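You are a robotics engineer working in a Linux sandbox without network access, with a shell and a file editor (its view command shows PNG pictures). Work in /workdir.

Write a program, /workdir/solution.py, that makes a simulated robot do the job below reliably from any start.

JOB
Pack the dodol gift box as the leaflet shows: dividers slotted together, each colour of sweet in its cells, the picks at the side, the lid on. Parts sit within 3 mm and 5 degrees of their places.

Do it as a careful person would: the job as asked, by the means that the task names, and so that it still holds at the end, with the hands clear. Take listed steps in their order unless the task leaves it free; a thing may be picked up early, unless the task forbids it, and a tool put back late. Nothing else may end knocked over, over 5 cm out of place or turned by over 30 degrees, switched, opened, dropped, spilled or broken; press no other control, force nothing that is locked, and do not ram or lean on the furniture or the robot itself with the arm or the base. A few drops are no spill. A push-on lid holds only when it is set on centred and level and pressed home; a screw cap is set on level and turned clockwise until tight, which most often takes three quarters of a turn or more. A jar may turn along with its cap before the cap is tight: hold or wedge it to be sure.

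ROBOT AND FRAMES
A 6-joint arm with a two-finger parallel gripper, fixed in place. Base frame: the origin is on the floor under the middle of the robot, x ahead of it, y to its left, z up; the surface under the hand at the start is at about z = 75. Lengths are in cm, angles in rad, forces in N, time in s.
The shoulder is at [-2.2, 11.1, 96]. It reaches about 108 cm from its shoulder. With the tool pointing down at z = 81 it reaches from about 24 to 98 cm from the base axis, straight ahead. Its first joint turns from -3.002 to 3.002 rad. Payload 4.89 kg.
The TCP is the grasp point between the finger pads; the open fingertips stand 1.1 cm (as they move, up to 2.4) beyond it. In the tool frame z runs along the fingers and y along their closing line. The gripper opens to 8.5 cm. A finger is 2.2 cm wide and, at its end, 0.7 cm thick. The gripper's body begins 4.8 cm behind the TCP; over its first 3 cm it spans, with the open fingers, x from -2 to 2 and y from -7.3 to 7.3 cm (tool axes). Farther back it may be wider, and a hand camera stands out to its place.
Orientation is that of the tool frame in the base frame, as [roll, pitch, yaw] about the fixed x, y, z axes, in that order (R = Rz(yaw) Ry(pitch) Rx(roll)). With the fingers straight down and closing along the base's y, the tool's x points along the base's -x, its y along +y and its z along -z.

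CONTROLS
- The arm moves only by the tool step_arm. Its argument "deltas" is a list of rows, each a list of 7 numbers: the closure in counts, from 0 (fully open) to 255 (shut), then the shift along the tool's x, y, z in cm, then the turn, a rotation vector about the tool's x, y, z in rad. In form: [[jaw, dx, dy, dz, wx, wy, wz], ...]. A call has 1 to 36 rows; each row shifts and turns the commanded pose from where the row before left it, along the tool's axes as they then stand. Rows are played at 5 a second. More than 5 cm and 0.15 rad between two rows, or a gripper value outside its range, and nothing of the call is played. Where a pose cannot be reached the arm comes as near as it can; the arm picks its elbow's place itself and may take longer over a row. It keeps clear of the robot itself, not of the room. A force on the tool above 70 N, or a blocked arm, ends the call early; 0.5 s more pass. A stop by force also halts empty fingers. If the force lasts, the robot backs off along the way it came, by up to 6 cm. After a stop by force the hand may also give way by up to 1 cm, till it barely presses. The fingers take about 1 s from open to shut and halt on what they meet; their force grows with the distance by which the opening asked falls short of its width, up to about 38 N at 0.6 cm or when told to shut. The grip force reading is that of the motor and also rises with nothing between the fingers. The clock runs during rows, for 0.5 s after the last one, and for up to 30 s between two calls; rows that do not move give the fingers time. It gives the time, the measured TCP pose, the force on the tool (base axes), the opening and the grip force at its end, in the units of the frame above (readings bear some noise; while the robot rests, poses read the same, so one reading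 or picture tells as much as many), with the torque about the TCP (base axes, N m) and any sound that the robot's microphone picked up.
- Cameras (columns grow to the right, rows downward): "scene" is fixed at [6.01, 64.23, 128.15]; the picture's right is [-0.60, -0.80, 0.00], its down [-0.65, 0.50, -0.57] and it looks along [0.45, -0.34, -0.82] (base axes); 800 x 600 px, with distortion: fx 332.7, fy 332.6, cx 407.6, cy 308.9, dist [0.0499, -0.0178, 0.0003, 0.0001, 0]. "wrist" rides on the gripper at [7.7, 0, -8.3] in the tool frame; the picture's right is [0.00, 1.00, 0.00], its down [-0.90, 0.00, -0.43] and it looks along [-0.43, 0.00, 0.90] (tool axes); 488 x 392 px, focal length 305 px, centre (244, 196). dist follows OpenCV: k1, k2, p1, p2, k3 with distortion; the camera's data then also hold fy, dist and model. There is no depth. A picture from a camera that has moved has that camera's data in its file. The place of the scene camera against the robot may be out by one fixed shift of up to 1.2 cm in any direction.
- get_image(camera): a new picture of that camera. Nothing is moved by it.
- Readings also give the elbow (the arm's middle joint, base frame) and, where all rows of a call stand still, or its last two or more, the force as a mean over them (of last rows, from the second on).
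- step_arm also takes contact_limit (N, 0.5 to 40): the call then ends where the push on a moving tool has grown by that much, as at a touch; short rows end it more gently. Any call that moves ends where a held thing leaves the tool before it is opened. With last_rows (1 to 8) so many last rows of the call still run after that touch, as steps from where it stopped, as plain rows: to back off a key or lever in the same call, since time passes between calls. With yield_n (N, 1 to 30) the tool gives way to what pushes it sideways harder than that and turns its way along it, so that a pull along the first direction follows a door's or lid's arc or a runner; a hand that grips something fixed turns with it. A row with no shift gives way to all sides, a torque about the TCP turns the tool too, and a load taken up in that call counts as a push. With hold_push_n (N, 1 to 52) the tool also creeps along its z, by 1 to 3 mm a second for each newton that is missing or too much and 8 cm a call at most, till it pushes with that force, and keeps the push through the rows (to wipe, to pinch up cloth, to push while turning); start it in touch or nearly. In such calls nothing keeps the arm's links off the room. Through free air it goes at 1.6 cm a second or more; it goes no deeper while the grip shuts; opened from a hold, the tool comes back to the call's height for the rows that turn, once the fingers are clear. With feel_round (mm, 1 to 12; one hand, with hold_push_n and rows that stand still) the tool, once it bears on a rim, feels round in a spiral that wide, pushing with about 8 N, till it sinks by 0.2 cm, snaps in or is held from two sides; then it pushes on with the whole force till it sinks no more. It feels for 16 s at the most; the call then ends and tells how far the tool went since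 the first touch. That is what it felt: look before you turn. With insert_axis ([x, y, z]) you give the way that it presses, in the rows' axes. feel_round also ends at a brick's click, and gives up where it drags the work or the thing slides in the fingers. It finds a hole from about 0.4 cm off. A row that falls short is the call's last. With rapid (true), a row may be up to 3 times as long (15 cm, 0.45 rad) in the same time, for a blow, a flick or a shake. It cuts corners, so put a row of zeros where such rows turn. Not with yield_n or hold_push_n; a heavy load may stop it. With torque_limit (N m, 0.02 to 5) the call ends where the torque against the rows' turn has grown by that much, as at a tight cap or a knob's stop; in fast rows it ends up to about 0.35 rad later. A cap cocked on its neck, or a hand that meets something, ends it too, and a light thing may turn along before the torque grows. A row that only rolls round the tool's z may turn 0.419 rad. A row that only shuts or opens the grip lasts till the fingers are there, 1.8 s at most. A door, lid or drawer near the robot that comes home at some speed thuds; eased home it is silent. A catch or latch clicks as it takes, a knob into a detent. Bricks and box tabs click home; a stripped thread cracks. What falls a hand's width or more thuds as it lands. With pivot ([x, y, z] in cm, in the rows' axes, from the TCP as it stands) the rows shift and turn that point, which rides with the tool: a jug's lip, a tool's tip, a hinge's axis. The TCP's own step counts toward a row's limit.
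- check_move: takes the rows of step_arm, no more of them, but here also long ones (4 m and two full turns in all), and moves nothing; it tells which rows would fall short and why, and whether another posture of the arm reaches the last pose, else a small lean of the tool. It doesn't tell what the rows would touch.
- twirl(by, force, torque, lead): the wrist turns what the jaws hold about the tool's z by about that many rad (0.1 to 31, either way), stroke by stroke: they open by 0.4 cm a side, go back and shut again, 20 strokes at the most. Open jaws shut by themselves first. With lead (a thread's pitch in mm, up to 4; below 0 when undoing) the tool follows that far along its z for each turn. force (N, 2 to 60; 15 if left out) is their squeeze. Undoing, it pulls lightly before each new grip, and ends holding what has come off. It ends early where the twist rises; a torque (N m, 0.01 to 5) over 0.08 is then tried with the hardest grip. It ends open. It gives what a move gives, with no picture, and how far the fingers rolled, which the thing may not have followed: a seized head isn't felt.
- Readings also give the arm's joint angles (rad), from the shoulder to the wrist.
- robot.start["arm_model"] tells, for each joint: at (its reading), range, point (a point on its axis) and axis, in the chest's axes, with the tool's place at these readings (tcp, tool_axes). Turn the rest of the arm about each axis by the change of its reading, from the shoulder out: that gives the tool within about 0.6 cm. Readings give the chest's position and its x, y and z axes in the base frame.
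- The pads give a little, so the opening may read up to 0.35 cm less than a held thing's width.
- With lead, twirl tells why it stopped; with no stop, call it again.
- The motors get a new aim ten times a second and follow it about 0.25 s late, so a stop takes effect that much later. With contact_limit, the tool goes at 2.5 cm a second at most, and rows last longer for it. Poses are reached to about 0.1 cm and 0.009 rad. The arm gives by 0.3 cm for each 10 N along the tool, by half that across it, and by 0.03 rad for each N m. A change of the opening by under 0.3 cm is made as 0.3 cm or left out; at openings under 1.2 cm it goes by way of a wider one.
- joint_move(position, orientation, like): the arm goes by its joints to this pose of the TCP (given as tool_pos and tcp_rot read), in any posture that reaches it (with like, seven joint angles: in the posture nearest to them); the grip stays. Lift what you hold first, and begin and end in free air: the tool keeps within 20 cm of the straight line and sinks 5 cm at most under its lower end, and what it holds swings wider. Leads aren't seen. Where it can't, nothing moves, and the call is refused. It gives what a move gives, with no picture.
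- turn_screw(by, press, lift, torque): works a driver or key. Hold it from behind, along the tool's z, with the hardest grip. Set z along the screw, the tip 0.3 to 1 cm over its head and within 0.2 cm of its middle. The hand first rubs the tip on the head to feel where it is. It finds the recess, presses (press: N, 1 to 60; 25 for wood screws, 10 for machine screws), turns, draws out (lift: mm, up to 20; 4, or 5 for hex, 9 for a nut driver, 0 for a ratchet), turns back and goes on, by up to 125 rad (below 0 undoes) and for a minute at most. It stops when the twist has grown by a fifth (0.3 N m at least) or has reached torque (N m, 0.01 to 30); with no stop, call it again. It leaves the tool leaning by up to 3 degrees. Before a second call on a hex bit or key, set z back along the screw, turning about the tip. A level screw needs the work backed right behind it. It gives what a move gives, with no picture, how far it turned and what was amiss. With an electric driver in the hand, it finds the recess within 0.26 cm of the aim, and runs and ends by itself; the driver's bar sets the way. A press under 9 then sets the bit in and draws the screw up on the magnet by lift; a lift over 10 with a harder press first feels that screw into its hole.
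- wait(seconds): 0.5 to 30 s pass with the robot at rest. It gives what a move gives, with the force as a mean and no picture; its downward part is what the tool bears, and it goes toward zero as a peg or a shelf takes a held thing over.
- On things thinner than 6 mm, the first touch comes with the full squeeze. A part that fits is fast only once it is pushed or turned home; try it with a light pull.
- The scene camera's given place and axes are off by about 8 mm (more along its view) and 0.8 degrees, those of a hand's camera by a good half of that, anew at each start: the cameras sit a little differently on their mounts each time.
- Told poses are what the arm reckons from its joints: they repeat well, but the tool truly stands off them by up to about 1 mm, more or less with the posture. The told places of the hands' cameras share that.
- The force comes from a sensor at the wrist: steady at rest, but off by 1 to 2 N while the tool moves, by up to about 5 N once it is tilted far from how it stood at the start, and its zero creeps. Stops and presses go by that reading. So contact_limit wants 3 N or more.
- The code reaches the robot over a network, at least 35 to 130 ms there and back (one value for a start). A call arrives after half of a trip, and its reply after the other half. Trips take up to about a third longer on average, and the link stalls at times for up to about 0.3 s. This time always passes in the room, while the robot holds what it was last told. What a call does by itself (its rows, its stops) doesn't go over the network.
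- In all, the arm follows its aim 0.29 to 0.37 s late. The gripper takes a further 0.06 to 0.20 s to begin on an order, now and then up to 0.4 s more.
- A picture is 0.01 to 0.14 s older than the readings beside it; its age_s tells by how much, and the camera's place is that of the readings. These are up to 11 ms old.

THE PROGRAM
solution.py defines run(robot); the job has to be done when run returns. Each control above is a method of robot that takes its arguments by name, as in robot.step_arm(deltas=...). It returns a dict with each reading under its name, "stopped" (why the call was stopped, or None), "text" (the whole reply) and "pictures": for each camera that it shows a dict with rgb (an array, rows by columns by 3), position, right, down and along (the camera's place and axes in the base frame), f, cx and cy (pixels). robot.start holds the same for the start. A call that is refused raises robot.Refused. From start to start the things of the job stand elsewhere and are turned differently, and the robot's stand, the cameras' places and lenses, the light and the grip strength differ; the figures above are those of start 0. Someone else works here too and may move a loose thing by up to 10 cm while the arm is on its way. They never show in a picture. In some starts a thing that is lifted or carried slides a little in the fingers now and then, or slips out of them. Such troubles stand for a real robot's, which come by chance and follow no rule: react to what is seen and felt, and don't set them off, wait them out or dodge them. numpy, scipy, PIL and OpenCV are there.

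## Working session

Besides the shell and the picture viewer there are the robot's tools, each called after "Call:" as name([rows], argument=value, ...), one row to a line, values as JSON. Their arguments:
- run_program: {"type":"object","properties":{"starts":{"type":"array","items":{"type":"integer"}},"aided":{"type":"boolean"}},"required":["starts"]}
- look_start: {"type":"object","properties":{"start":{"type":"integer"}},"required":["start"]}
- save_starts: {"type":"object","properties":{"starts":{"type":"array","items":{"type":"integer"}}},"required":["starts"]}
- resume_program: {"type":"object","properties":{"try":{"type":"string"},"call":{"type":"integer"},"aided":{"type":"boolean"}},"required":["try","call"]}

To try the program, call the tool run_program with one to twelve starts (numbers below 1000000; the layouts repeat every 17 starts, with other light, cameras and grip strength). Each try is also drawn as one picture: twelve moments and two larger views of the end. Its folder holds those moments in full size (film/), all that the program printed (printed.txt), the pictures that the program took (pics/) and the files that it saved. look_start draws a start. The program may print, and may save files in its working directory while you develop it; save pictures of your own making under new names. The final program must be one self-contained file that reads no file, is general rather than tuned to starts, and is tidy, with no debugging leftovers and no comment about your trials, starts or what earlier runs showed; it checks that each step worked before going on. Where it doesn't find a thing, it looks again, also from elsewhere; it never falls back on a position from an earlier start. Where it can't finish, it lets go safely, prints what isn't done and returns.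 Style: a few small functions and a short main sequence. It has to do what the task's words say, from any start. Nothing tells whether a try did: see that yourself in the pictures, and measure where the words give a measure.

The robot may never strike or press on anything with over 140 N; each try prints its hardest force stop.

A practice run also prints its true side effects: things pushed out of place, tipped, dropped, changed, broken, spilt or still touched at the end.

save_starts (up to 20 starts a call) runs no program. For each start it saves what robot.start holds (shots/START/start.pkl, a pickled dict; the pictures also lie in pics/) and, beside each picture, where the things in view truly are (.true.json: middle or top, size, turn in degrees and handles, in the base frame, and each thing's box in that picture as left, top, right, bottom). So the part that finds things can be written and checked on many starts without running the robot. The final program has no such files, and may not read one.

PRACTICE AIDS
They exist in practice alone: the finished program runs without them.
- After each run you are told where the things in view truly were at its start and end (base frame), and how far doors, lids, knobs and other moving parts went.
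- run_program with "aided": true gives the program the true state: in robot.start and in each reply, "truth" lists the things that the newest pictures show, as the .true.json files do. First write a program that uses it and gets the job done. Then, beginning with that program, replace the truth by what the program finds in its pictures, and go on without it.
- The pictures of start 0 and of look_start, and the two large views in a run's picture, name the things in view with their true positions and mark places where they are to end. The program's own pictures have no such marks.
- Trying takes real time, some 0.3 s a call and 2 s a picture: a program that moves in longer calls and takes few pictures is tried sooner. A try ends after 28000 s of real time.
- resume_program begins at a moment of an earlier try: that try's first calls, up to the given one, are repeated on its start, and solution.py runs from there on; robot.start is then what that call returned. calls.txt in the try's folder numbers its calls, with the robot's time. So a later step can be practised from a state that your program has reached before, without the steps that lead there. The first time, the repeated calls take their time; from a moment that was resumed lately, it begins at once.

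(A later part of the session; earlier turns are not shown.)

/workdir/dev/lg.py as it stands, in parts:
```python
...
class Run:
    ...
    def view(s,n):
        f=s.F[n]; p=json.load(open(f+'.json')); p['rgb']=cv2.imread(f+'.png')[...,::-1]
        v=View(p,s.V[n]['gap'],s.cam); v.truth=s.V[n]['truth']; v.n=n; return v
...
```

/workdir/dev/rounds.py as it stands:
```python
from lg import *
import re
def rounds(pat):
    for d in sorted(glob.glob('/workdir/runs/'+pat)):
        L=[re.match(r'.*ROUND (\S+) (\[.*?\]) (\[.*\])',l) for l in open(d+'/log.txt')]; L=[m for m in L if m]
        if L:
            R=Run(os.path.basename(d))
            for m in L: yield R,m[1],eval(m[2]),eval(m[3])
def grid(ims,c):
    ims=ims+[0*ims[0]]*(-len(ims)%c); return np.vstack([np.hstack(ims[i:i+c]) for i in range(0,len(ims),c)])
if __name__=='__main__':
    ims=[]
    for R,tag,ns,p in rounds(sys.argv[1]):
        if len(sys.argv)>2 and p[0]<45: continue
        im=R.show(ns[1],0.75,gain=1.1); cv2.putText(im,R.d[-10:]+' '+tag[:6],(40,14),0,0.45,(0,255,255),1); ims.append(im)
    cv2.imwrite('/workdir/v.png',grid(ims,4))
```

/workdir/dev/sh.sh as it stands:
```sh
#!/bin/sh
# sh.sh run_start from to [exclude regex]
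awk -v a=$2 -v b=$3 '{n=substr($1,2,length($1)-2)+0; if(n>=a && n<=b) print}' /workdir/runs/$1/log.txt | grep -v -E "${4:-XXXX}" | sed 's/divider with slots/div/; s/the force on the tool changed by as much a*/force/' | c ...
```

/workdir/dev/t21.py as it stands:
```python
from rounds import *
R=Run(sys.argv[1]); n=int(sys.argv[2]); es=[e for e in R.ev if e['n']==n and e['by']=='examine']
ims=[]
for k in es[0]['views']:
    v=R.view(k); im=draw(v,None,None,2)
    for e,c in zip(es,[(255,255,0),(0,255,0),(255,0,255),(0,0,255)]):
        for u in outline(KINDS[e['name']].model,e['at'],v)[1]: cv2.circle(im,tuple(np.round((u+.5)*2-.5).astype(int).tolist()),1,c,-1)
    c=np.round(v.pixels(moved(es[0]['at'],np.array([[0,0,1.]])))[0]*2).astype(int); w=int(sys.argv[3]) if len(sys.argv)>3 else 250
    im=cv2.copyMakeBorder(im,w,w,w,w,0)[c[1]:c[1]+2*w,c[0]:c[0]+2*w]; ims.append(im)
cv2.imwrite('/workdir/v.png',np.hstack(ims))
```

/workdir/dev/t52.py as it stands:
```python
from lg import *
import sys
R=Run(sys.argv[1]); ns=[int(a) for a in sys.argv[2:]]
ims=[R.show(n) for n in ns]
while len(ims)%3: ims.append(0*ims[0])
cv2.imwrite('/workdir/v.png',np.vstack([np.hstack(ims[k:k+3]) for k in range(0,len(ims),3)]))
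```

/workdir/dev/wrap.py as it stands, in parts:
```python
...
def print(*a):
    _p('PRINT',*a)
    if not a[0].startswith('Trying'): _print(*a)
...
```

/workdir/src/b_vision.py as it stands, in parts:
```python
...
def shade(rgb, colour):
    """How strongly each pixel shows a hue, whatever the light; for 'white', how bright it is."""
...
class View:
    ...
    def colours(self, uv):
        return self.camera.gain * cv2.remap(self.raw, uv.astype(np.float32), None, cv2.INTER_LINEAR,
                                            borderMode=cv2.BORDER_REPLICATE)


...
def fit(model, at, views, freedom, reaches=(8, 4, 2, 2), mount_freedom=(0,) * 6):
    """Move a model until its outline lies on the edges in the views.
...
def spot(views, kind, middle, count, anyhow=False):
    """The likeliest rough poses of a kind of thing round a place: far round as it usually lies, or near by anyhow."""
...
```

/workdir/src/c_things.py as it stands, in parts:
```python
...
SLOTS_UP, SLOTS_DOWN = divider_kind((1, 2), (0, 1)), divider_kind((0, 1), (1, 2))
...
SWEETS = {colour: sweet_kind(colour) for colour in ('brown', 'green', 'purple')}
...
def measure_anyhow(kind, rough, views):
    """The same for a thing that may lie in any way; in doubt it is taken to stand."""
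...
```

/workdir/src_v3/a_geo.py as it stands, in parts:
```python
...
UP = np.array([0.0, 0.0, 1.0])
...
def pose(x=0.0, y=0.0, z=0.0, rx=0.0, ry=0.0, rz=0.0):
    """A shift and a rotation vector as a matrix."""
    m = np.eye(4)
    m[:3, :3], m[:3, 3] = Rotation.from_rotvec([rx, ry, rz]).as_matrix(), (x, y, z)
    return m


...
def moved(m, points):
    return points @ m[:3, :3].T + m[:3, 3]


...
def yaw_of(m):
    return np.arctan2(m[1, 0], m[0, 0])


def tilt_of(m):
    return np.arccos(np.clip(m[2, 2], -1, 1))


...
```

View /workdir/v.png

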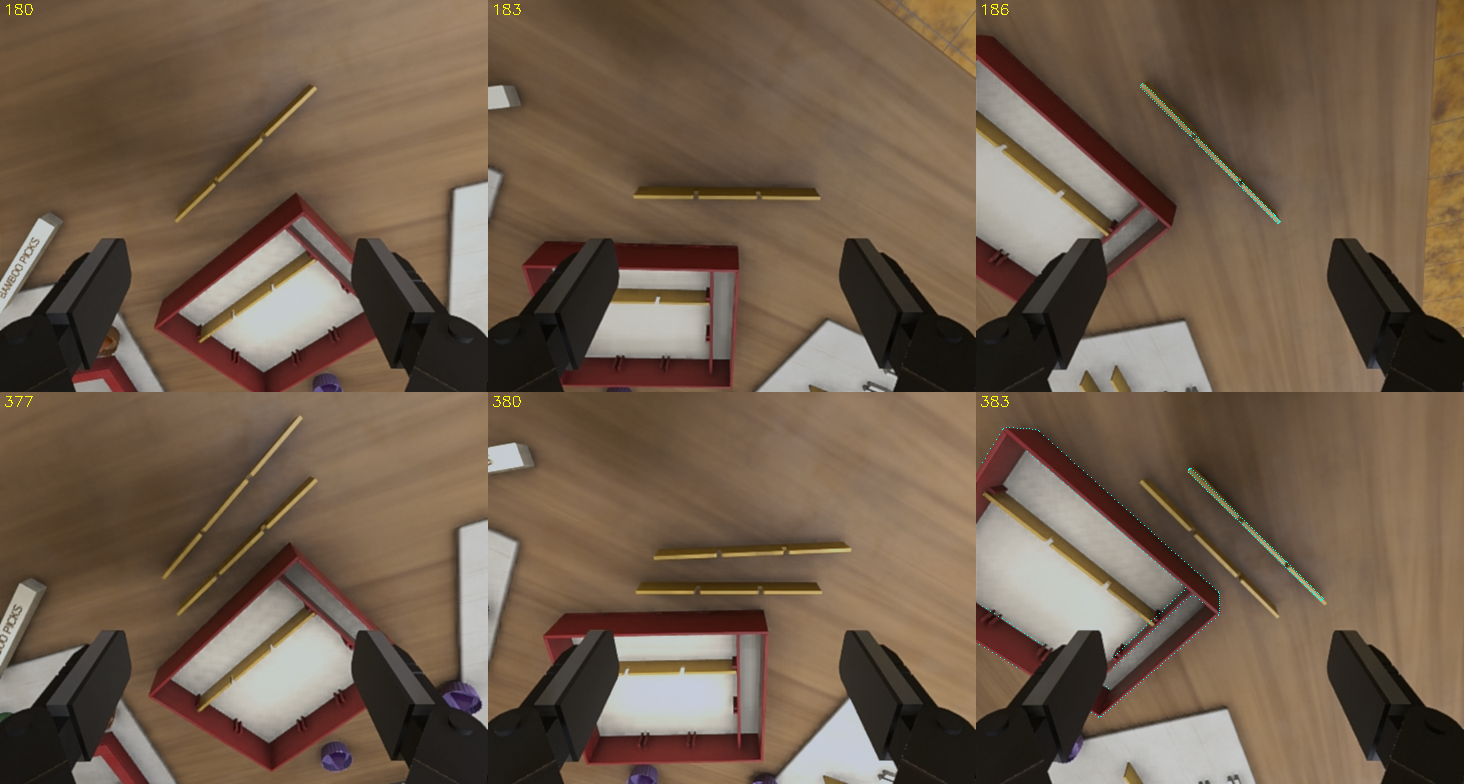

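```bash
cd /workdir/dev && cat > t53.py <<'E'
from lg import *
R=Run('043_start226')
for ns,rough in (((98,101,104),pose(35.9,20.4,75.9,rz=np.radians(119))),((180,183,186),pose(36.2,20.9,75.2,rz=np.radians(120))),((377,380,383),pose(40,20.3,75.8,rz=np.radians(-63)))):
    views=[R.view(n) for n in ns]; kind=SLOTS_UP
    sp=spot(views,kind,rough[:2,3],4,True); print(ns,len(sp))
    fits=[measure_anyhow(kind,at,views) for at in sp]+[fit(kind.model,rough,views,kind.freedom,(8,4,2,2))]
    for at,s in fits: print('  ',at[:3,3],np.degrees(yaw_of(at)).round(),np.degrees(tilt_of(at)).round(),round(s,2))
    print([ (t['centre'],t['yaw'],t['tilt']) for t in views[1].truth if t['name'].startswith('slot')])
v=R.view(183); 
for name,(x,y) in dict(wood=(240,150),wood2=(240,215),side=(240,190),top=(240,197)).items():
    rgb=v.colours(np.array([[[x,y]]],float)); print(name,rgb,shade(rgb,'gold'))
print(np.c_[np.arange(180,206),v.colours(np.array([[[240,y] for y in range(180,206)]],float))[0],shade(v.colours(np.array([[[240,y] for y in range(180,206)]],float)),'gold')[0]])
E
OMP_NUM_THREADS=1 python3 t53.py
```

```text
(98, 101, 104) 3
   [36.591 20.937 74.095] 119.0 17.0 0.6
   [41.095 13.011 74.05 ] 119.0 17.0 0.33
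   [32.304 28.432 74.164] 120.0 17.0 0.3
   [36.581 20.954 74.083] 120.0 17.0 0.61
[([35.9, 20.5, 76.0], 120.0, 0), ([51.0, 52.4, 76.8], -91.0, 0), ([55.0, 52.3, 76.8], -91.0, 180), ([59.0, 52.3, 76.8], -91.0, 180)]
(180, 183, 186) 4
   [36.049 21.028 75.706] 120.0 170.0 0.58
   [48.561 22.859 75.783] 121.0 8.0 0.47
   [39.516 14.924 75.704] 119.0 170.0 0.33
   [29.958 30.431 77.096] 119.0 170.0 0.29
   [36.524 20.862 73.795] 119.0 10.0 0.57
[([35.9, 20.5, 76.0], 120.0, 0), ([51.4, 17.6, 76.4], 118.0, 0), ([55.0, 52.3, 76.8], -91.0, 180), ([59.0, 52.3, 76.8], -91.0, 180)]
(377, 380, 383) 4
   [40.724 20.79  74.072] 117.0 17.0 0.59
   [51.567 17.874 75.395] 118.0 5.0 0.67
   [36.163 20.802 74.035] 120.0 9.0 0.73
   [48.823 22.908 75.41 ] 119.0 6.0 0.46
   [40.512 20.745 74.878] -64.0 16.0 0.64
[]
wood [[[104.344  83.376  65.045]]] [[0.132]]
wood2 [[[102.787  81.772  65.045]]] [[0.107]]
side [[[63.852 44.895 11.982]]] [[0.392]]
top [[[164.303 139.494  82.162]]] [[0.498]]
[[180.     78.648  64.135  51.351   0.088]
 [181.     76.311  61.73   49.64    0.075]
 [182.     72.418  58.523  47.072   0.067]
 [183.     69.303  56.118  44.505   0.072]
 [184.     68.525  55.316  43.649   0.072]
 [185.     66.967  53.713  42.793   0.06 ]
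 [186.     63.074  50.506  36.802   0.099]
 [187.     57.623  42.489  22.252   0.157]
 [188.     57.623  40.886  13.694   0.253]
 [189.     60.738  41.688  11.126   0.317]
 [190.     63.852  44.895  11.982   0.392]
 [191.     65.41   45.696  11.982   0.414]
 [192.     68.525  48.101  12.838   0.463]
 [193.     70.861  49.705  13.694   0.488]
 [194.     67.746  45.696   5.991   0.563]
 [195.     95.779  72.954  26.532   0.84 ]
 [196.    150.287 125.865  71.892   0.519]
 [197.    164.303 139.494  82.162   0.498]
 [198.    156.516 133.08   83.018   0.433]
 [199.    113.689  91.392  55.631   0.408]
 [200.     96.557  76.16   53.063   0.244]
 [201.     98.893  79.367  61.622   0.139]
 [202.     98.893  80.169  63.333   0.127]
 [203.     98.893  80.169  63.333   0.127]
 [204.    102.008  81.772  64.189   0.127]
 [205.    104.344  84.177  66.757   0.12 ]]
```

```bash
cd /workdir && sh dev/sh.sh 043_start230 150 420 | grep -v '  fit' | cut -c1-200 | head -90
```

```text
[152] work_on ======= #2 down t 334.3
[162] examine down lead 53.7,40.4,5.5 y79 t1 0.00 [156, 159, 162]: 54.5,43.6,0.7 y90 t2 0.81 <err 0.06 0.08 -0.14 y-90 t180>; 58.7,43.9,0.1 y91 t6 0.59 <err 0.21 0.16 -0.70 y-90 t1
[163] choose_grip usual hand 54.4,42.8,3.9 y90 t2 open 2.00 held (0.80 0.00 -3.27 | 0.0 0.0 0.0) room 1.62
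[169] grip 0.00 gap 0.27 17.1N
[171] pick held (0.67 0.14 -3.29 | 0.1 -0.5 -0.2)
[171] place 
[183] rock_down z 4.24 F [-0.7, -0.4, 0.1]
[184]   STOP stopped in row 3: force t 416.5 [63.25, 13.5, 78.82] F [-0.6, -0.1, 0.5] T [0.02, -0.17, 0.02] gap 0.27
[184] feel short 0.33 z 3.82 F [-0.6, -0.1, 0.5]
[197] error down #2 0.19 sure 0.85 (-0.05 0.02 -0.01 | 0.0 -0.2 0.2)<true -0.06 -0.00 z76.4 turn 0 t180>
[197] work_on ======= #3 down t 431.5
[206] examine down lead 58.4,43.8,0.7 y90 t1 0.85 [200, 203, 206]: 58.4,43.8,0.7 y90 t1 0.84 <err -0.01 0.09 -0.07 y-90 t180>
[207] choose_grip usual hand 58.3,43.0,4.0 y90 t1 open 2.00 held (0.80 0.00 -3.27 | 0.0 0.0 0.0) room 1.34
[213] grip 0.00 gap 0.27 17.1N
[215] pick held (0.68 0.11 -3.33 | -0.2 0.1 -0.4)
[215] place 
[227] rock_down z 4.33 F [-1.1, -0.5, -0.2]
[228]   STOP stopped in row 3: force t 513.7 [63.84, 19.12, 78.81] F [-0.1, -0.5, 1.0] T [0.07, -0.01, -0.02] gap 0.27
[228] feel short 0.29 z 3.81 F [-0.1, -0.5, 1.0]
[241] error down #3 0.16 sure 0.82 (0.04 0.04 0.01 | 0.0 -0.4 0.1)<true 0.04 0.01 z76.4 turn 0 t180>
[241] work_on ======= #4 brown t 528.6
[250] examine brown lead 51.3,-2.6,0.8 y31 t28 0.63 [244, 247, 250]: 51.3,-2.6,0.8 y31 t27 0.63 <err -0.09 0.12 -0.01 y157 t26>
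[251] choose_grip usual hand 51.0,-1.4,3.7 y46 t27 open 4.70 held (0.45 0.00 -3.12 | -0.0 -0.0 -135.0) room 2.26
[257] grip 3.30 gap 3.77 10.9N
[259] pick held (0.52 0.14 -3.10 | 2.6 0.3 -136.7)
[262] INJECT 0.67
[262] MISHAP in work_on a move was stopped
[262] PRINT Trying again: a move was stopped.
[262] recover 
[264] work_on ======= #4 brown t 574.3
[274] examine brown lead 66.3,16.4,5.6 y-93 t5 0.00 [268, 271, 274]: 64.6,16.9,2.9 y17 t142 0.64 <err -0.09 0.14 -0.02 y-157 t141>
[274]   LOW 0.16 (-0.73 -0.53 0.52 | -17.4 20.4 23.0)
[275] choose_grip CUP hand 64.4,17.2,4.1 y-40 t24 open 4.91 held (0.22 0.00 -1.04 | -148.4 -73.2 33.5) room 0.25
[282] grip 3.10 gap 3.77 12.7N
[283] pick held (0.20 0.01 -1.11 | -148.5 -72.9 33.7)
[283] stand_aside 
[288]   STOP stopped in row 11: force t 626.3 [36.12, 15.05, 77.91] F [-0.6, 1.3, 3.6] T [0.06, -0.37, 0.2] gap 3.77
[288] feel short 0.44 z 2.91 F [-0.6, 1.3, 3.6]
[291] lay at 35.3,14.8,2.2 y111 t93
[291] work_on ======= #4 brown t 630.3
[301] examine brown lead 35.3,14.8,2.2 y111 t93 0.00 [295, 298, 301]: 
[310] examine brown lead 62.2,51.3,0.8 y41 t1 0.58 [304, 307, 310]: 72.7,53.4,0.8 y-23 t1 0.64 <err -0.02 0.08 0.03 y-22 t0>; 62.2,51.3,0.8 y41 t1 0.58 <err -0.05 0.11 -0.01 y162 t
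[311] choose_grip usual hand 62.0,51.0,3.9 y56 t1 open 4.70 held (0.45 0.00 -3.12 | -0.0 -0.0 -135.0) room 2.03
[317] grip 3.30 gap 3.77 10.7N
[319] pick held (0.43 0.13 -3.23 | 2.2 -0.9 -136.5)
[319] place 
[338] error brown #4 0.57 sure 0.67 (0.13 -0.05 -0.03 | 0.5 -2.0 -2.8)<true 0.05 -0.10 z76.9 turn -2 t0>
[338] work_on ======= #5 brown t 704.2
[347] examine brown lead 72.6,53.4,0.8 y-23 t1 0.66 [341, 344, 347]: 72.6,53.4,0.8 y97 t1 0.65 <err -0.05 0.10 -0.01 y-22 t0>
[348] choose_grip usual hand 72.7,53.4,3.9 y67 t1 open 4.70 held (0.00 -0.00 -3.12 | 0.0 0.0 -90.0) room 6.30
[354] grip 3.30 gap 3.81 10.3N
[356] pick held (0.01 0.16 -3.16 | 2.4 -0.7 -88.5)
[359] INJECT 1.00
[359] MISHAP in work_on a move was stopped
[359] PRINT Trying again: a move was stopped.
[359] recover 
[362] work_on ======= #5 brown t 751.7
[372] examine brown lead 64.3,16.5,5.5 y-95 t0 0.00 [366, 369, 372]: 64.3,16.7,0.4 y24 t1 0.65 <err -0.03 0.07 -0.02 y-96 t0>
[372] error brown #5 0.74 sure 0.65 (-0.22 -0.11 -0.02 | 0.6 1.2 -0.6)<true -0.24 -0.13 z76.9 turn -1 t0>
[372] slide 
[379] work_on ======= #5 brown t 787.9
[389] examine brown lead 64.3,16.7,0.4 y24 t0 0.00 [383, 386, 389]: 64.4,16.4,0.3 y144 t1 0.65 <err -0.02 0.06 -0.07 y-95 t0>
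[389] error brown #5 0.15 sure 0.65 (0.02 -0.02 -0.07 | -1.0 -0.4 -0.4)<true -0.05 -0.01 z76.9 turn 0 t0>
[389] work_on ======= #6 brown t 798.8
[398] examine brown lead 66.0,-15.2,0.4 y78 t32 0.33 [392, 395, 398]: 
[410] survey lid 65,-16 0.88; up 66,-14 0.37; packet 43,-3 0.96; packet 62,5 0.69; packet 79,8 0.57; green 64,44 0.57; green 51,-17 0.64; green 71,44 0.56; purple 68,35 0.62; purpl
[419] examine brown lead 64.3,15.2,0.0 y-95 t0 0.00 [413, 416, 419]: 
```

```bash
cd /workdir && rm -f v.png && cd dev && OMP_NUM_THREADS=1 python3 t52.py 043_start230 295 298 301 && python3 - <<'E'
import cv2,numpy as np
im=cv2.imread('/workdir/v.png')
cv2.imwrite('/workdir/v.png',np.vstack([im,cv2.resize(np.hstack([im[60:256,488*k+122:488*k+366] for k in range(3)]),None,fx=2,fy=2,interpolation=cv2.INTER_CUBIC)]))
E
```

```text
(no output)
```

View /workdir/v.png

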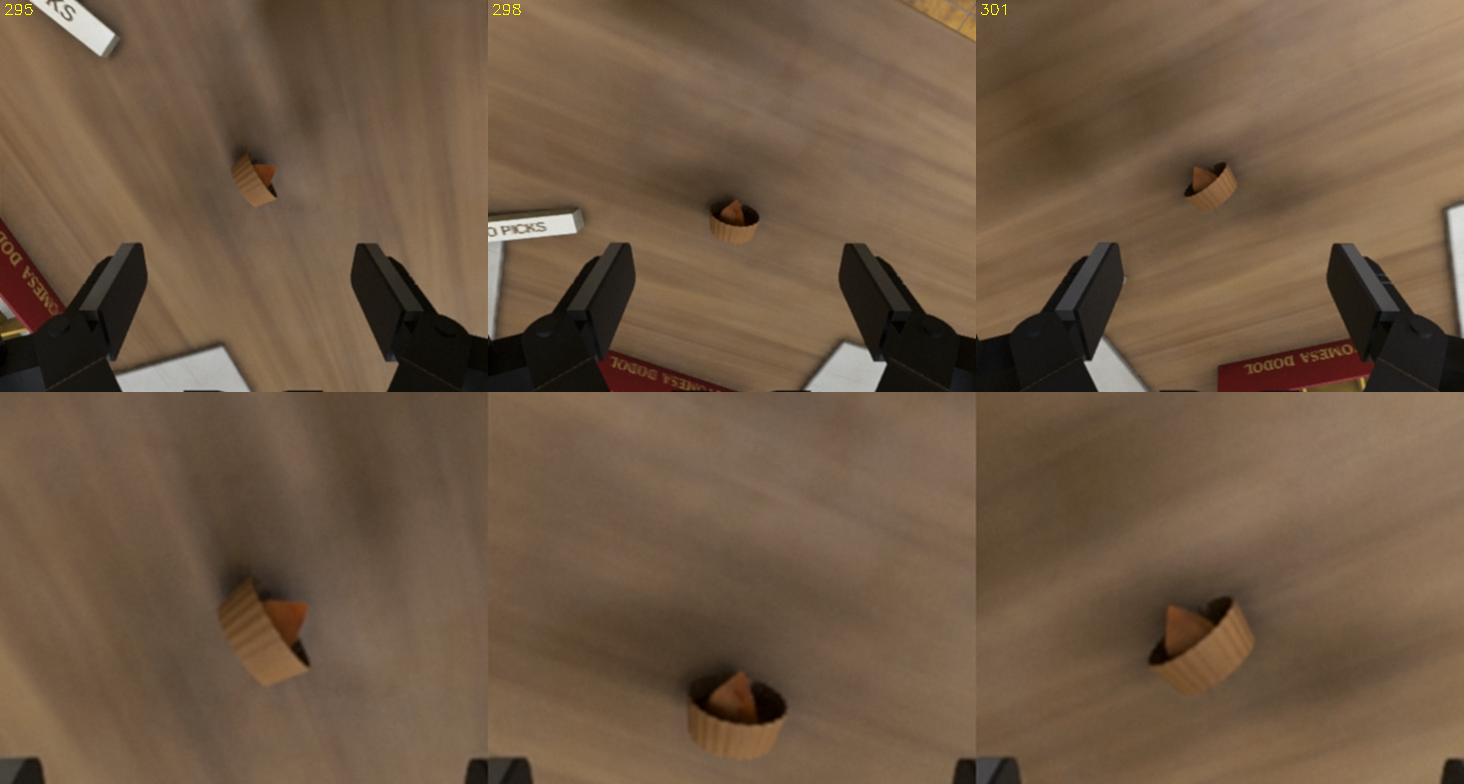

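```bash
cd /workdir/dev && cat > t54.py <<'E'
from lg import *
R=Run('043_start230')
for ns,rough in (((295,298,301),pose(35.3,14.8,77.2)@pose(rx=1.6)),):
    views=[R.view(n) for n in ns]; kind=SWEETS['brown']
    sp=spot(views,kind,rough[:2,3],4,True); print(ns,len(sp),[s[:3,3] for s in sp])
    fits=[measure_anyhow(kind,at,views) for at in sp]+[fit(kind.model,rough,views,kind.freedom,(8,4,2,2))]
    for at,s in fits: print('  ',at[:3,3],moved(at,1.5*UP),np.degrees(yaw_of(at)).round(),np.degrees(tilt_of(at)).round(),round(s,2))
    print([ (t['centre'],t['yaw'],t['tilt']) for t in views[1].truth if t['name'].startswith('brown')])
v=R.view(298)
U=np.array([[[246,y] for y in range(190,250,2)]],float)
print(np.c_[U[0,:,1],v.colours(U)[0],shade(v.colours(U),'brown')[0]])
E
OMP_NUM_THREADS=1 python3 t54.py; sh sh.sh 043_start230 410 470 | cut -c1-400 | head -20; cat t48.py
```

```text
(295, 298, 301) 1 [array([34.3 , 14.05, 74.85])]
   [35.262 14.392 76.916] [33.8   14.053 76.915] 103.0 90.0 0.41
   [35.476 14.793 77.285] [35.426 13.303 77.126] -2.0 96.0 0.15
[([72.7, 53.3, 77.3], -22.0, 0), ([62.3, 51.2, 77.3], 162.0, 0), ([33.9, 14.0, 76.9], -77.0, 90)]
[[190.     75.808  61.106  46.769   0.263]
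 [192.     72.929  57.286  43.846   0.254]
 [194.     67.172  53.467  39.949   0.283]
 [196.     62.374  49.648  38.      0.252]
 [198.     57.576  42.965  31.179   0.287]
 [200.     70.051  43.92   24.359   0.531]
 [202.     99.798  58.241  31.179   0.579]
 [204.    102.677  58.241  29.231   0.642]
 [206.     95.     54.422  27.282   0.638]
 [208.     91.162  49.648  25.333   0.594]
 [210.     82.525  39.146  11.692   1.01 ]
 [212.     89.242  48.693  20.462   0.79 ]
 [214.     93.081  54.422  27.282   0.643]
 [216.     84.444  49.648  25.333   0.615]
 [218.     67.172  38.191  17.538   0.672]
 [220.     52.778  27.688   9.744   0.805]
 [222.     41.263  19.095   3.897   0.957]
 [224.     36.465  16.231   0.      1.173]
 [226.     99.798  70.653  43.846   0.481]
 [228.    132.424  96.432  62.359   0.457]
 [230.    131.465  95.477  61.385   0.462]
 [232.    133.384  96.432  62.359   0.454]
 [234.    133.384  97.387  63.333   0.451]
 [236.    134.343  97.387  63.333   0.449]
 [238.    136.263 100.251  63.333   0.49 ]
 [240.    138.182  99.296  64.308   0.452]
 [242.    136.263 101.206  68.205   0.413]
 [244.    124.747  98.342  71.128   0.342]
 [246.    119.95   98.342  75.026   0.286]
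 [248.    122.828  99.296  76.      0.279]]
[410] survey lid 65,-16 0.88; up 66,-14 0.37; packet 43,-3 0.96; packet 62,5 0.69; packet 79,8 0.57; green 64,44 0.57; green 51,-17 0.64; green 71,44 0.56; purple 68,35 0.62; purpl
[419]   fit track_box box [413, 416, 419] 0.82 moved (-0.01 -0.00 0.00 | 0.0 0.0 0.0)
[419] examine brown lead 64.3,15.2,0.0 y-95 t0 0.00 [413, 416, 419]: 
[428] examine brown lead 64.6,-7.8,0.6 y84 t32 0.32 [422, 425, 428]: 
[437] examine brown lead 65.7,-25.4,1.1 y-5 t30 0.40 [431, 434, 437]: 
[446] examine brown lead 66.3,-16.9,0.8 y72 t28 0.32 [440, 443, 446]: 
[446] MISHAP in work_on no brown sweet was found
[446] PRINT Trying again: no brown sweet was found.
[446] recover 
[448] work_on ======= #6 brown t 939.3
[460] survey lid 65,-16 0.87; up 66,-14 0.37; packet 43,-3 0.96; packet 62,5 0.69; packet 79,8 0.57; green 64,44 0.57; green 51,-17 0.64; green 71,44 0.56; purple 68,35 0.62; purpl
[469]   fit track_box box [463, 466, 469] 0.82 moved (0.00 0.00 0.00 | 0.0 0.0 -0.0)
[469] examine brown lead 64.3,15.2,0.0 y-95 t0 0.00 [463, 466, 469]: 
from lg import *
import re
TN={'packet':'bamboo','up':'slotted','down':'slotted','brown':'brown','green':'green','purple':'purple'}
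def err(n,at,T):
    c=moved(at,np.array([0,0,{'packet':.8,'up':1,'down':1}.get(n,1.5)])); return min([norm(c-q['centre']) for q in T if q['name'].startswith(TN[n])],default=99)
for d in sorted(glob.glob('/workdir/runs/'+sys.argv[1]))[int(sys.argv[2])::2]:
    R=Run(os.path.basename(d)); due=0
    for l in open(d+'/log.txt'):
        m=re.search(r'work_on ======= #(\d+)',l)
        if m: due=int(m[1]); top=max(due,top) if due else 0
        m=re.match(r'\[(\d+)\] examine (\w+) lead (\S+),(\S+),(\S+) y(\S+) t\S+ \S+ (\[.*?\]):',l)
        if not m or m[2]=='lid': continue
        n=int(m[1]); kind=KINDS[m[2]]; lead=pose(float(m[3]),float(m[4]),75+float(m[5]),rz=np.radians(float(m[6])))
        box=[e for e in R.ev if e['by'] in('track_box','calibrate') and e['n']<=n and e['sure']>.35][-1]['at']
        if apart(lead,box)>15: continue
        views=[R.view(k) for k in eval(m[7])]; T=truths(views)
        packed=[s for k,s in enumerate(STEPS[:14]) if k!=due and k<top and err({SLOTS_UP:'up',SLOTS_DOWN:'down',PACKET:'packet'}.get(s.kind,s.kind.name.split()[0]),box@s.place,T)<.6]
        found,_=search(kind,lead,[v.behind(BOX.model,box) for v in views],[(s.kind,box@s.place) for s in packed])
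        old=[(e['sure'],err(m[2],e['at'],T)) for e in R.fits(n,'examine')]; new=[(e.sure,err(m[2],e.at,T)) for e in found]
        f=lambda L:' '.join(f'{a:.2f}/{b:.2f}' for a,b in L)
        flag='' if len(old)==len(new) and all(b<.6 for a,b in new) else '  <<<'
        flag and print(d[-12:],n,m[2],'old',f(old),'| new',f(new),flag,flush=True)
```

```bash
cd /workdir && sh dev/sh.sh 043_start225 330 620 | grep -v -E '  fit|PRINT|recover|  LOW' | cut -c1-175 | head -110
```

```text
[333] grip 3.30 gap 3.77 10.7N
[335] pick held (-0.36 0.09 -3.04 | -0.4 -1.5 46.1)
[338] INJECT 0.55
[338] MISHAP in work_on a move was stopped
[340] work_on ======= #4 brown t 724.4
[350] examine brown lead 60.0,28.3,5.5 y33 t0 0.00 [344, 347, 350]: 56.9,28.0,-0.0 y31 t1 0.79 <err 0.11 0.10 -0.02 y-89 t0>
[351] choose_grip usual hand 57.3,27.9,3.1 y-14 t1 open 4.70 held (-0.45 0.00 -3.12 | 0.0 -0.0 45.0) room 0.47
[357] grip 3.30 gap 3.77 11.6N
[359] pick held (-0.52 0.11 -3.03 | 1.1 -0.9 45.6)
[361] INJECT 0.80
[361] MISHAP in work_on a move was stopped
[363] work_on ======= #4 brown t 762.6
[373] examine brown lead 63.5,28.5,5.5 y28 t0 0.00 [367, 370, 373]: 61.8,28.3,2.1 y120 t77 0.67 <err 0.12 -0.00 0.08 y-72 t76>
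[374] choose_grip CUP hand 62.4,30.2,3.8 y10 t36 open 5.20 held (-0.29 -0.00 -2.44 | 57.6 28.4 116.8) room 0.02
[380] grip 3.10 gap 4.51 28.5N
[380] MISHAP in pick the fingers missed the brown sweet
[383] work_on ======= #4 brown t 803.6
[393] examine brown lead 61.8,28.3,2.1 y120 t77 0.00 [387, 390, 393]: 61.9,28.2,2.1 y-41 t72 0.55 <err 0.10 0.14 0.20 y-74 t76>
[394] choose_grip CUP hand 62.0,29.6,3.5 y24 t22 open 5.20 held (-0.52 -0.00 -1.55 | -18.1 67.7 -26.2) room 0.11
[399] grip 3.10 gap 4.44 28.9N
[399] MISHAP in pick the fingers missed the brown sweet
[402] work_on ======= #4 brown t 845.7
[412] examine brown lead 61.9,28.2,2.1 y-41 t72 0.00 [406, 409, 412]: 61.8,28.4,2.1 y-42 t73 0.60 <err 0.18 0.05 0.12 y-72 t76>
[413] choose_grip CUP hand 62.5,29.9,3.7 y16 t31 open 5.20 held (-0.37 -0.00 -2.20 | -9.3 46.9 -21.2) room 0.19
[418] grip 3.10 gap 4.44 28.2N
[418] MISHAP in pick the fingers missed the brown sweet
[421] work_on ======= #4 brown t 888.4
[431] examine brown lead 61.8,28.4,2.1 y-42 t73 0.00 [425, 428, 431]: 61.6,28.7,2.1 y100 t72 0.59 <err 0.13 0.03 0.18 y-73 t76>
[432] choose_grip CUP hand 62.7,30.1,3.5 y17 t28 open 5.20 held (-0.78 0.00 -1.99 | 25.6 44.4 56.1) room 0.16
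[437] grip 3.10 gap 4.37 28.9N
[437] MISHAP in pick the fingers missed the brown sweet
[440] work_on ======= #4 brown t 931.6
[450] examine brown lead 61.6,28.7,2.1 y100 t72 0.00 [444, 447, 450]: 61.3,28.9,2.1 y90 t72 0.57 <err 0.13 0.10 0.18 y-74 t76>
[451] choose_grip CUP hand 61.9,30.3,3.6 y16 t23 open 5.20 held (-0.72 0.00 -1.88 | 28.8 58.3 47.0) room 0.18
[456] grip 3.10 gap 4.39 28.7N
[456] MISHAP in pick the fingers missed the brown sweet
[459] work_on ======= #4 brown t 972.6
[469] examine brown lead 61.3,28.9,2.1 y90 t72 0.00 [463, 466, 469]: 61.2,29.1,2.1 y91 t73 0.59 <err 0.16 0.11 0.11 y-75 t76>
[470] choose_grip CUP hand 62.1,30.7,3.7 y8 t31 open 5.20 held (-0.50 -0.00 -2.30 | 26.5 45.8 55.9) room 0.16
[475] grip 3.10 gap 4.49 28.4N
[475] MISHAP in pick the fingers missed the brown sweet
[478] work_on ======= #4 brown t 1016.7
[488] examine brown lead 61.2,29.1,2.1 y91 t73 0.00 [482, 485, 488]: 61.1,29.2,2.1 y-41 t76 0.67 <err 0.09 0.08 0.11 y-76 t76>
[489] choose_grip CUP hand 61.8,30.8,3.7 y11 t28 open 5.20 held (-0.57 0.00 -2.17 | -0.0 62.5 0.0) room 0.19
[494] grip 3.10 gap 4.49 28.8N
[494] MISHAP in pick the fingers missed the brown sweet
[497] work_on ======= #4 brown t 1059.1
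[507] examine brown lead 61.1,29.2,2.1 y-41 t76 0.00 [501, 504, 507]: 61.1,29.5,2.1 y-38 t76 0.67 <err 0.12 0.06 0.01 y-79 t76>
[508] choose_grip CUP hand 61.8,30.9,3.6 y7 t32 open 5.18 held (-0.19 0.00 -2.15 | -0.0 52.1 0.0) room 0.21
[513] grip 3.10 gap 4.49 28.6N
[513] MISHAP in pick the fingers missed the brown sweet
[516] work_on ======= #4 brown t 1101.2
[526] examine brown lead 61.1,29.5,2.1 y-38 t76 0.00 [520, 523, 526]: 61.1,29.7,2.1 y-39 t76 0.69 <err 0.09 0.13 0.07 y-80 t76>
[527] choose_grip CUP hand 62.0,30.6,3.7 y15 t19 open 5.13 held (-0.57 -0.00 -1.97 | -7.5 57.0 -13.7) room 0.12
[536] grip 3.10 gap 4.13 25.2N
[537] pick held (-0.53 0.01 -2.07 | -7.7 57.2 -13.7)
[537] stand_aside 
[541]   STOP stopped in row 7: force t 1156.4 [50.94, 25.86, 79.61] F [-0.6, -0.8, -0.7] T [-0.02, -0.29, 0.11] gap 4.08
[541] feel short 1.92 z 4.61 F [-0.6, -0.8, -0.7]
[544] lay at 51.4,26.1,2.5 y9 t30
[544] work_on ======= #4 brown t 1160.3
[554] examine brown lead 51.4,26.1,2.5 y9 t30 0.00 [548, 551, 554]: 51.6,25.9,2.1 y-48 t72 0.55 <err 0.15 0.02 0.20 y-72 t76>
[555] choose_grip CUP hand 53.3,26.5,3.5 y41 t41 open 4.94 held (-0.42 -0.00 -2.29 | -16.0 27.8 -58.5) room 0.86
[559]   STOP stopped in row 11: force t 1193.8 [53.77, 26.81, 79.35] F [-1.0, 0.7, 2.2] T [0.0, -0.25, 0.08] gap 4.92
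[559] feel short 0.99 z 4.35 F [-1.0, 0.7, 2.2]
[559] MISHAP in pick the fingers met something
[561] work_on ======= #4 brown t 1196.4
[571] examine brown lead 51.6,25.9,2.1 y-48 t72 0.00 [565, 568, 571]: 51.5,25.7,2.1 y-35 t75 0.61 <err 0.14 0.03 0.07 y-72 t76>
[572] choose_grip CUP hand 53.3,26.8,3.8 y1 t44 open 5.15 held (-0.44 0.00 -2.62 | 0.0 33.5 0.0) room 0.37
[577] grip 3.10 gap 4.56 28.9N
[577] MISHAP in pick the fingers missed the brown sweet
[581] real 1586 cpu 263
```

```bash
cd /workdir && rm -f v.png && cd dev && OMP_NUM_THREADS=1 python3 t21.py 043_start225 393 200; grep -h -E "grip [0-9.]+ gap" ../runs/04*/log.txt ../runs/03[369]*/log.txt | awk '{print $3, $5}' | sort | uniq -c | sort -k2,2n -k3,3n | awk '{printf "%s:%s x%s; ", $2,$3,$1}'
```

```text
0.00:0.0 x3; 0.00:0.26 x3; 0.00:0.27 x82; 0.00:0.28 x43; 0.00:0.29 x37; 0.00:0.3 x8; 0.00:0.31 x3; 0.00:0.32 x24; 0.00:0.33 x10; 0.00:0.34 x1; 0.00:0.59 x18; 0.00:0.6 x15; 0.00:0.61 x10; 1.25:1.23 x1; 1.25:1.24 x1; 1.25:1.55 x6; 1.25:1.56 x11; 1.25:1.57 x3; 1.25:1.59 x4; 1.25:1.6 x11; 1.25:1.61 x2; 1.70:1.73 x1; 1.70:2.0 x11; 1.70:2.01 x1; 3.10:3.13 x2; 3.10:3.16 x1; 3.10:3.71 x1; 3.10:3.72 x4; 3.10:3.74 x3; 3.10:3.76 x11; 3.10:3.77 x7; 3.10:3.78 x4; 3.10:3.79 x2; 3.10:3.8 x13; 3.10:3.81 x7; 3.10:3.83 x1; 3.10:3.84 x3; 3.10:3.85 x1; 3.10:3.99 x1; 3.10:4.07 x1; 3.10:4.11 x1; 3.10:4.13 x1; 3.10:4.37 x1; 3.10:4.39 x1; 3.10:4.44 x2; 3.10:4.49 x3; 3.10:4.51 x1; 3.10:4.56 x1; 3.30:3.27 x1; 3.30:3.32 x3; 3.30:3.72 x3; 3.30:3.74 x17; 3.30:3.75 x41; 3.30:3.76 x122; 3.30:3.77 x60; 3.30:3.78 x8; 3.30:3.79 x15; 3.30:3.8 x51; 3.30:3.81 x48; 
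```

View /workdir/v.png

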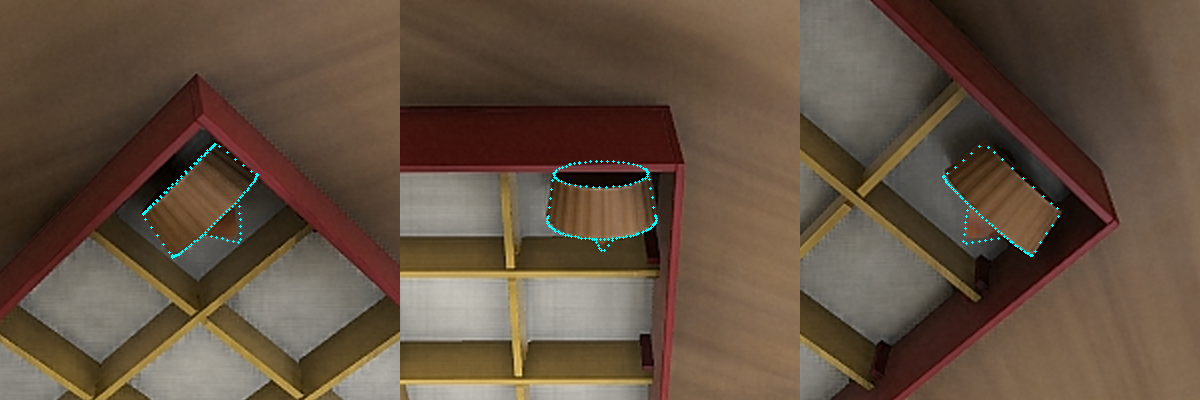

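```bash
cd /workdir && grep -E -A4 "grip 3.10 gap (3.99|4.07|4.11|3.85|3.84)" runs/04*/log.txt runs/03[369]*/log.txt | cut -c1-190 | head -50
```

```text
runs/042_start205/log.txt:[589] grip 3.10 gap 3.84 19.7N
runs/042_start205/log.txt-[590] pick held (-0.38 -0.02 -2.26 | 11.6 17.2 66.5)
runs/042_start205/log.txt-[590] stand_aside 
runs/042_start205/log.txt-[595]   STOP stopped in row 11: the force on the tool changed by as much  t 1152.3 [39.99, 13.13, 77.53] F [-0.1, -0.1, 1.4] T [0.01, -0.01, -0.05] gap 3.84
runs/042_start205/log.txt-[595] feel short 0.47 z 2.53 F [-0.1, -0.1, 1.4]
--
runs/043_start232/log.txt:[635] grip 3.10 gap 3.85 20.5N
runs/043_start232/log.txt-[636] pick held (-0.23 -0.11 -2.48 | 23.2 3.7 163.6)
runs/043_start232/log.txt-[636] stand_aside 
runs/043_start232/log.txt-[642]   STOP stopped in row 10: the force on the tool changed by as much  t 1218.5 [39.99, 11.94, 77.57] F [-2.9, 0.8, 4.7] T [-0.14, 0.0, -0.08] gap 3.85
runs/043_start232/log.txt-[642] feel short 0.32 z 2.57 F [-2.9, 0.8, 4.7]
--
runs/039_start122/log.txt:[677] grip 3.10 gap 4.07 35.7N
runs/039_start122/log.txt-[678] pick held (0.61 0.04 -1.24 | 88.4 -114.0 -33.0)
runs/039_start122/log.txt-[678] stand_aside 
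runs/039_start122/log.txt-[682]   STOP stopped in row 5: the force on the tool changed by as much a t 1194.9 [57.47, 9.08, 79.58] F [2.6, 0.3, -0.2] T [0.0, 0.09, -0.24] gap 4.05
runs/039_start122/log.txt-[682] feel short 2.06 z 4.58 F [2.6, 0.3, -0.2]
--
runs/039_start122/log.txt:[701] grip 3.10 gap 4.11 36.4N
runs/039_start122/log.txt-[702] pick held (0.62 -0.02 -1.72 | 8.4 -60.7 -13.6)
runs/039_start122/log.txt-[702] stand_aside 
runs/039_start122/log.txt-[706]   STOP stopped in row 10: the force on the tool changed by as much  t 1246.4 [57.45, 5.09, 77.1] F [2.4, -0.4, 1.5] T [0.16, 0.11, -0.21] gap 4.05
runs/039_start122/log.txt-[706] feel short 0.92 z 2.10 F [2.4, -0.4, 1.5]
--
runs/039_start132/log.txt:[625] grip 3.10 gap 3.99 18.7N
runs/039_start132/log.txt-[626] pick held (0.76 -0.02 -0.82 | -85.2 -97.6 46.7)
runs/039_start132/log.txt-[626] stand_aside 
runs/039_start132/log.txt-[632]   STOP stopped in row 4: the force on the tool changed by as much a t 1181.5 [40.0, 15.45, 79.76] F [1.5, 0.9, 2.8] T [0.27, 0.18, -0.21] gap 3.99
runs/039_start132/log.txt-[632] feel short 2.47 z 4.76 F [1.5, 0.9, 2.8]
--
runs/039_start132/log.txt:[741] grip 3.10 gap 3.84 22.6N
runs/039_start132/log.txt-[742] pick held (-0.52 -0.03 -1.48 | 52.0 105.4 33.3)
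runs/039_start132/log.txt-[742] stand_aside 
runs/039_start132/log.txt-[748]   STOP stopped in row 10: the force on the tool changed by as much  t 1383.5 [40.04, 15.55, 78.38] F [0.2, 1.3, 0.6] T [-0.1, -0.01, 0.03] gap 3.84
runs/039_start132/log.txt-[751] lay at 40.1,15.3,1.8 y19 t87
--
runs/039_start134/log.txt:[784] grip 3.10 gap 3.84 18.5N
runs/039_start134/log.txt-[785] pick held (0.66 0.06 -0.72 | 16.3 -121.6 -8.6)
runs/039_start134/log.txt-[785] stand_aside 
runs/039_start134/log.txt-[789]   STOP stopped in row 11: the force on the tool changed by as much  t 1400.7 [39.97, 18.66, 77.66] F [-1.5, 0.2, -2.3] T [-0.4, -0.24, 0.13] gap 3.8
runs/039_start134/log.txt-[789] feel short 0.53 z 2.66 F [-1.5, 0.2, -2.3]
```

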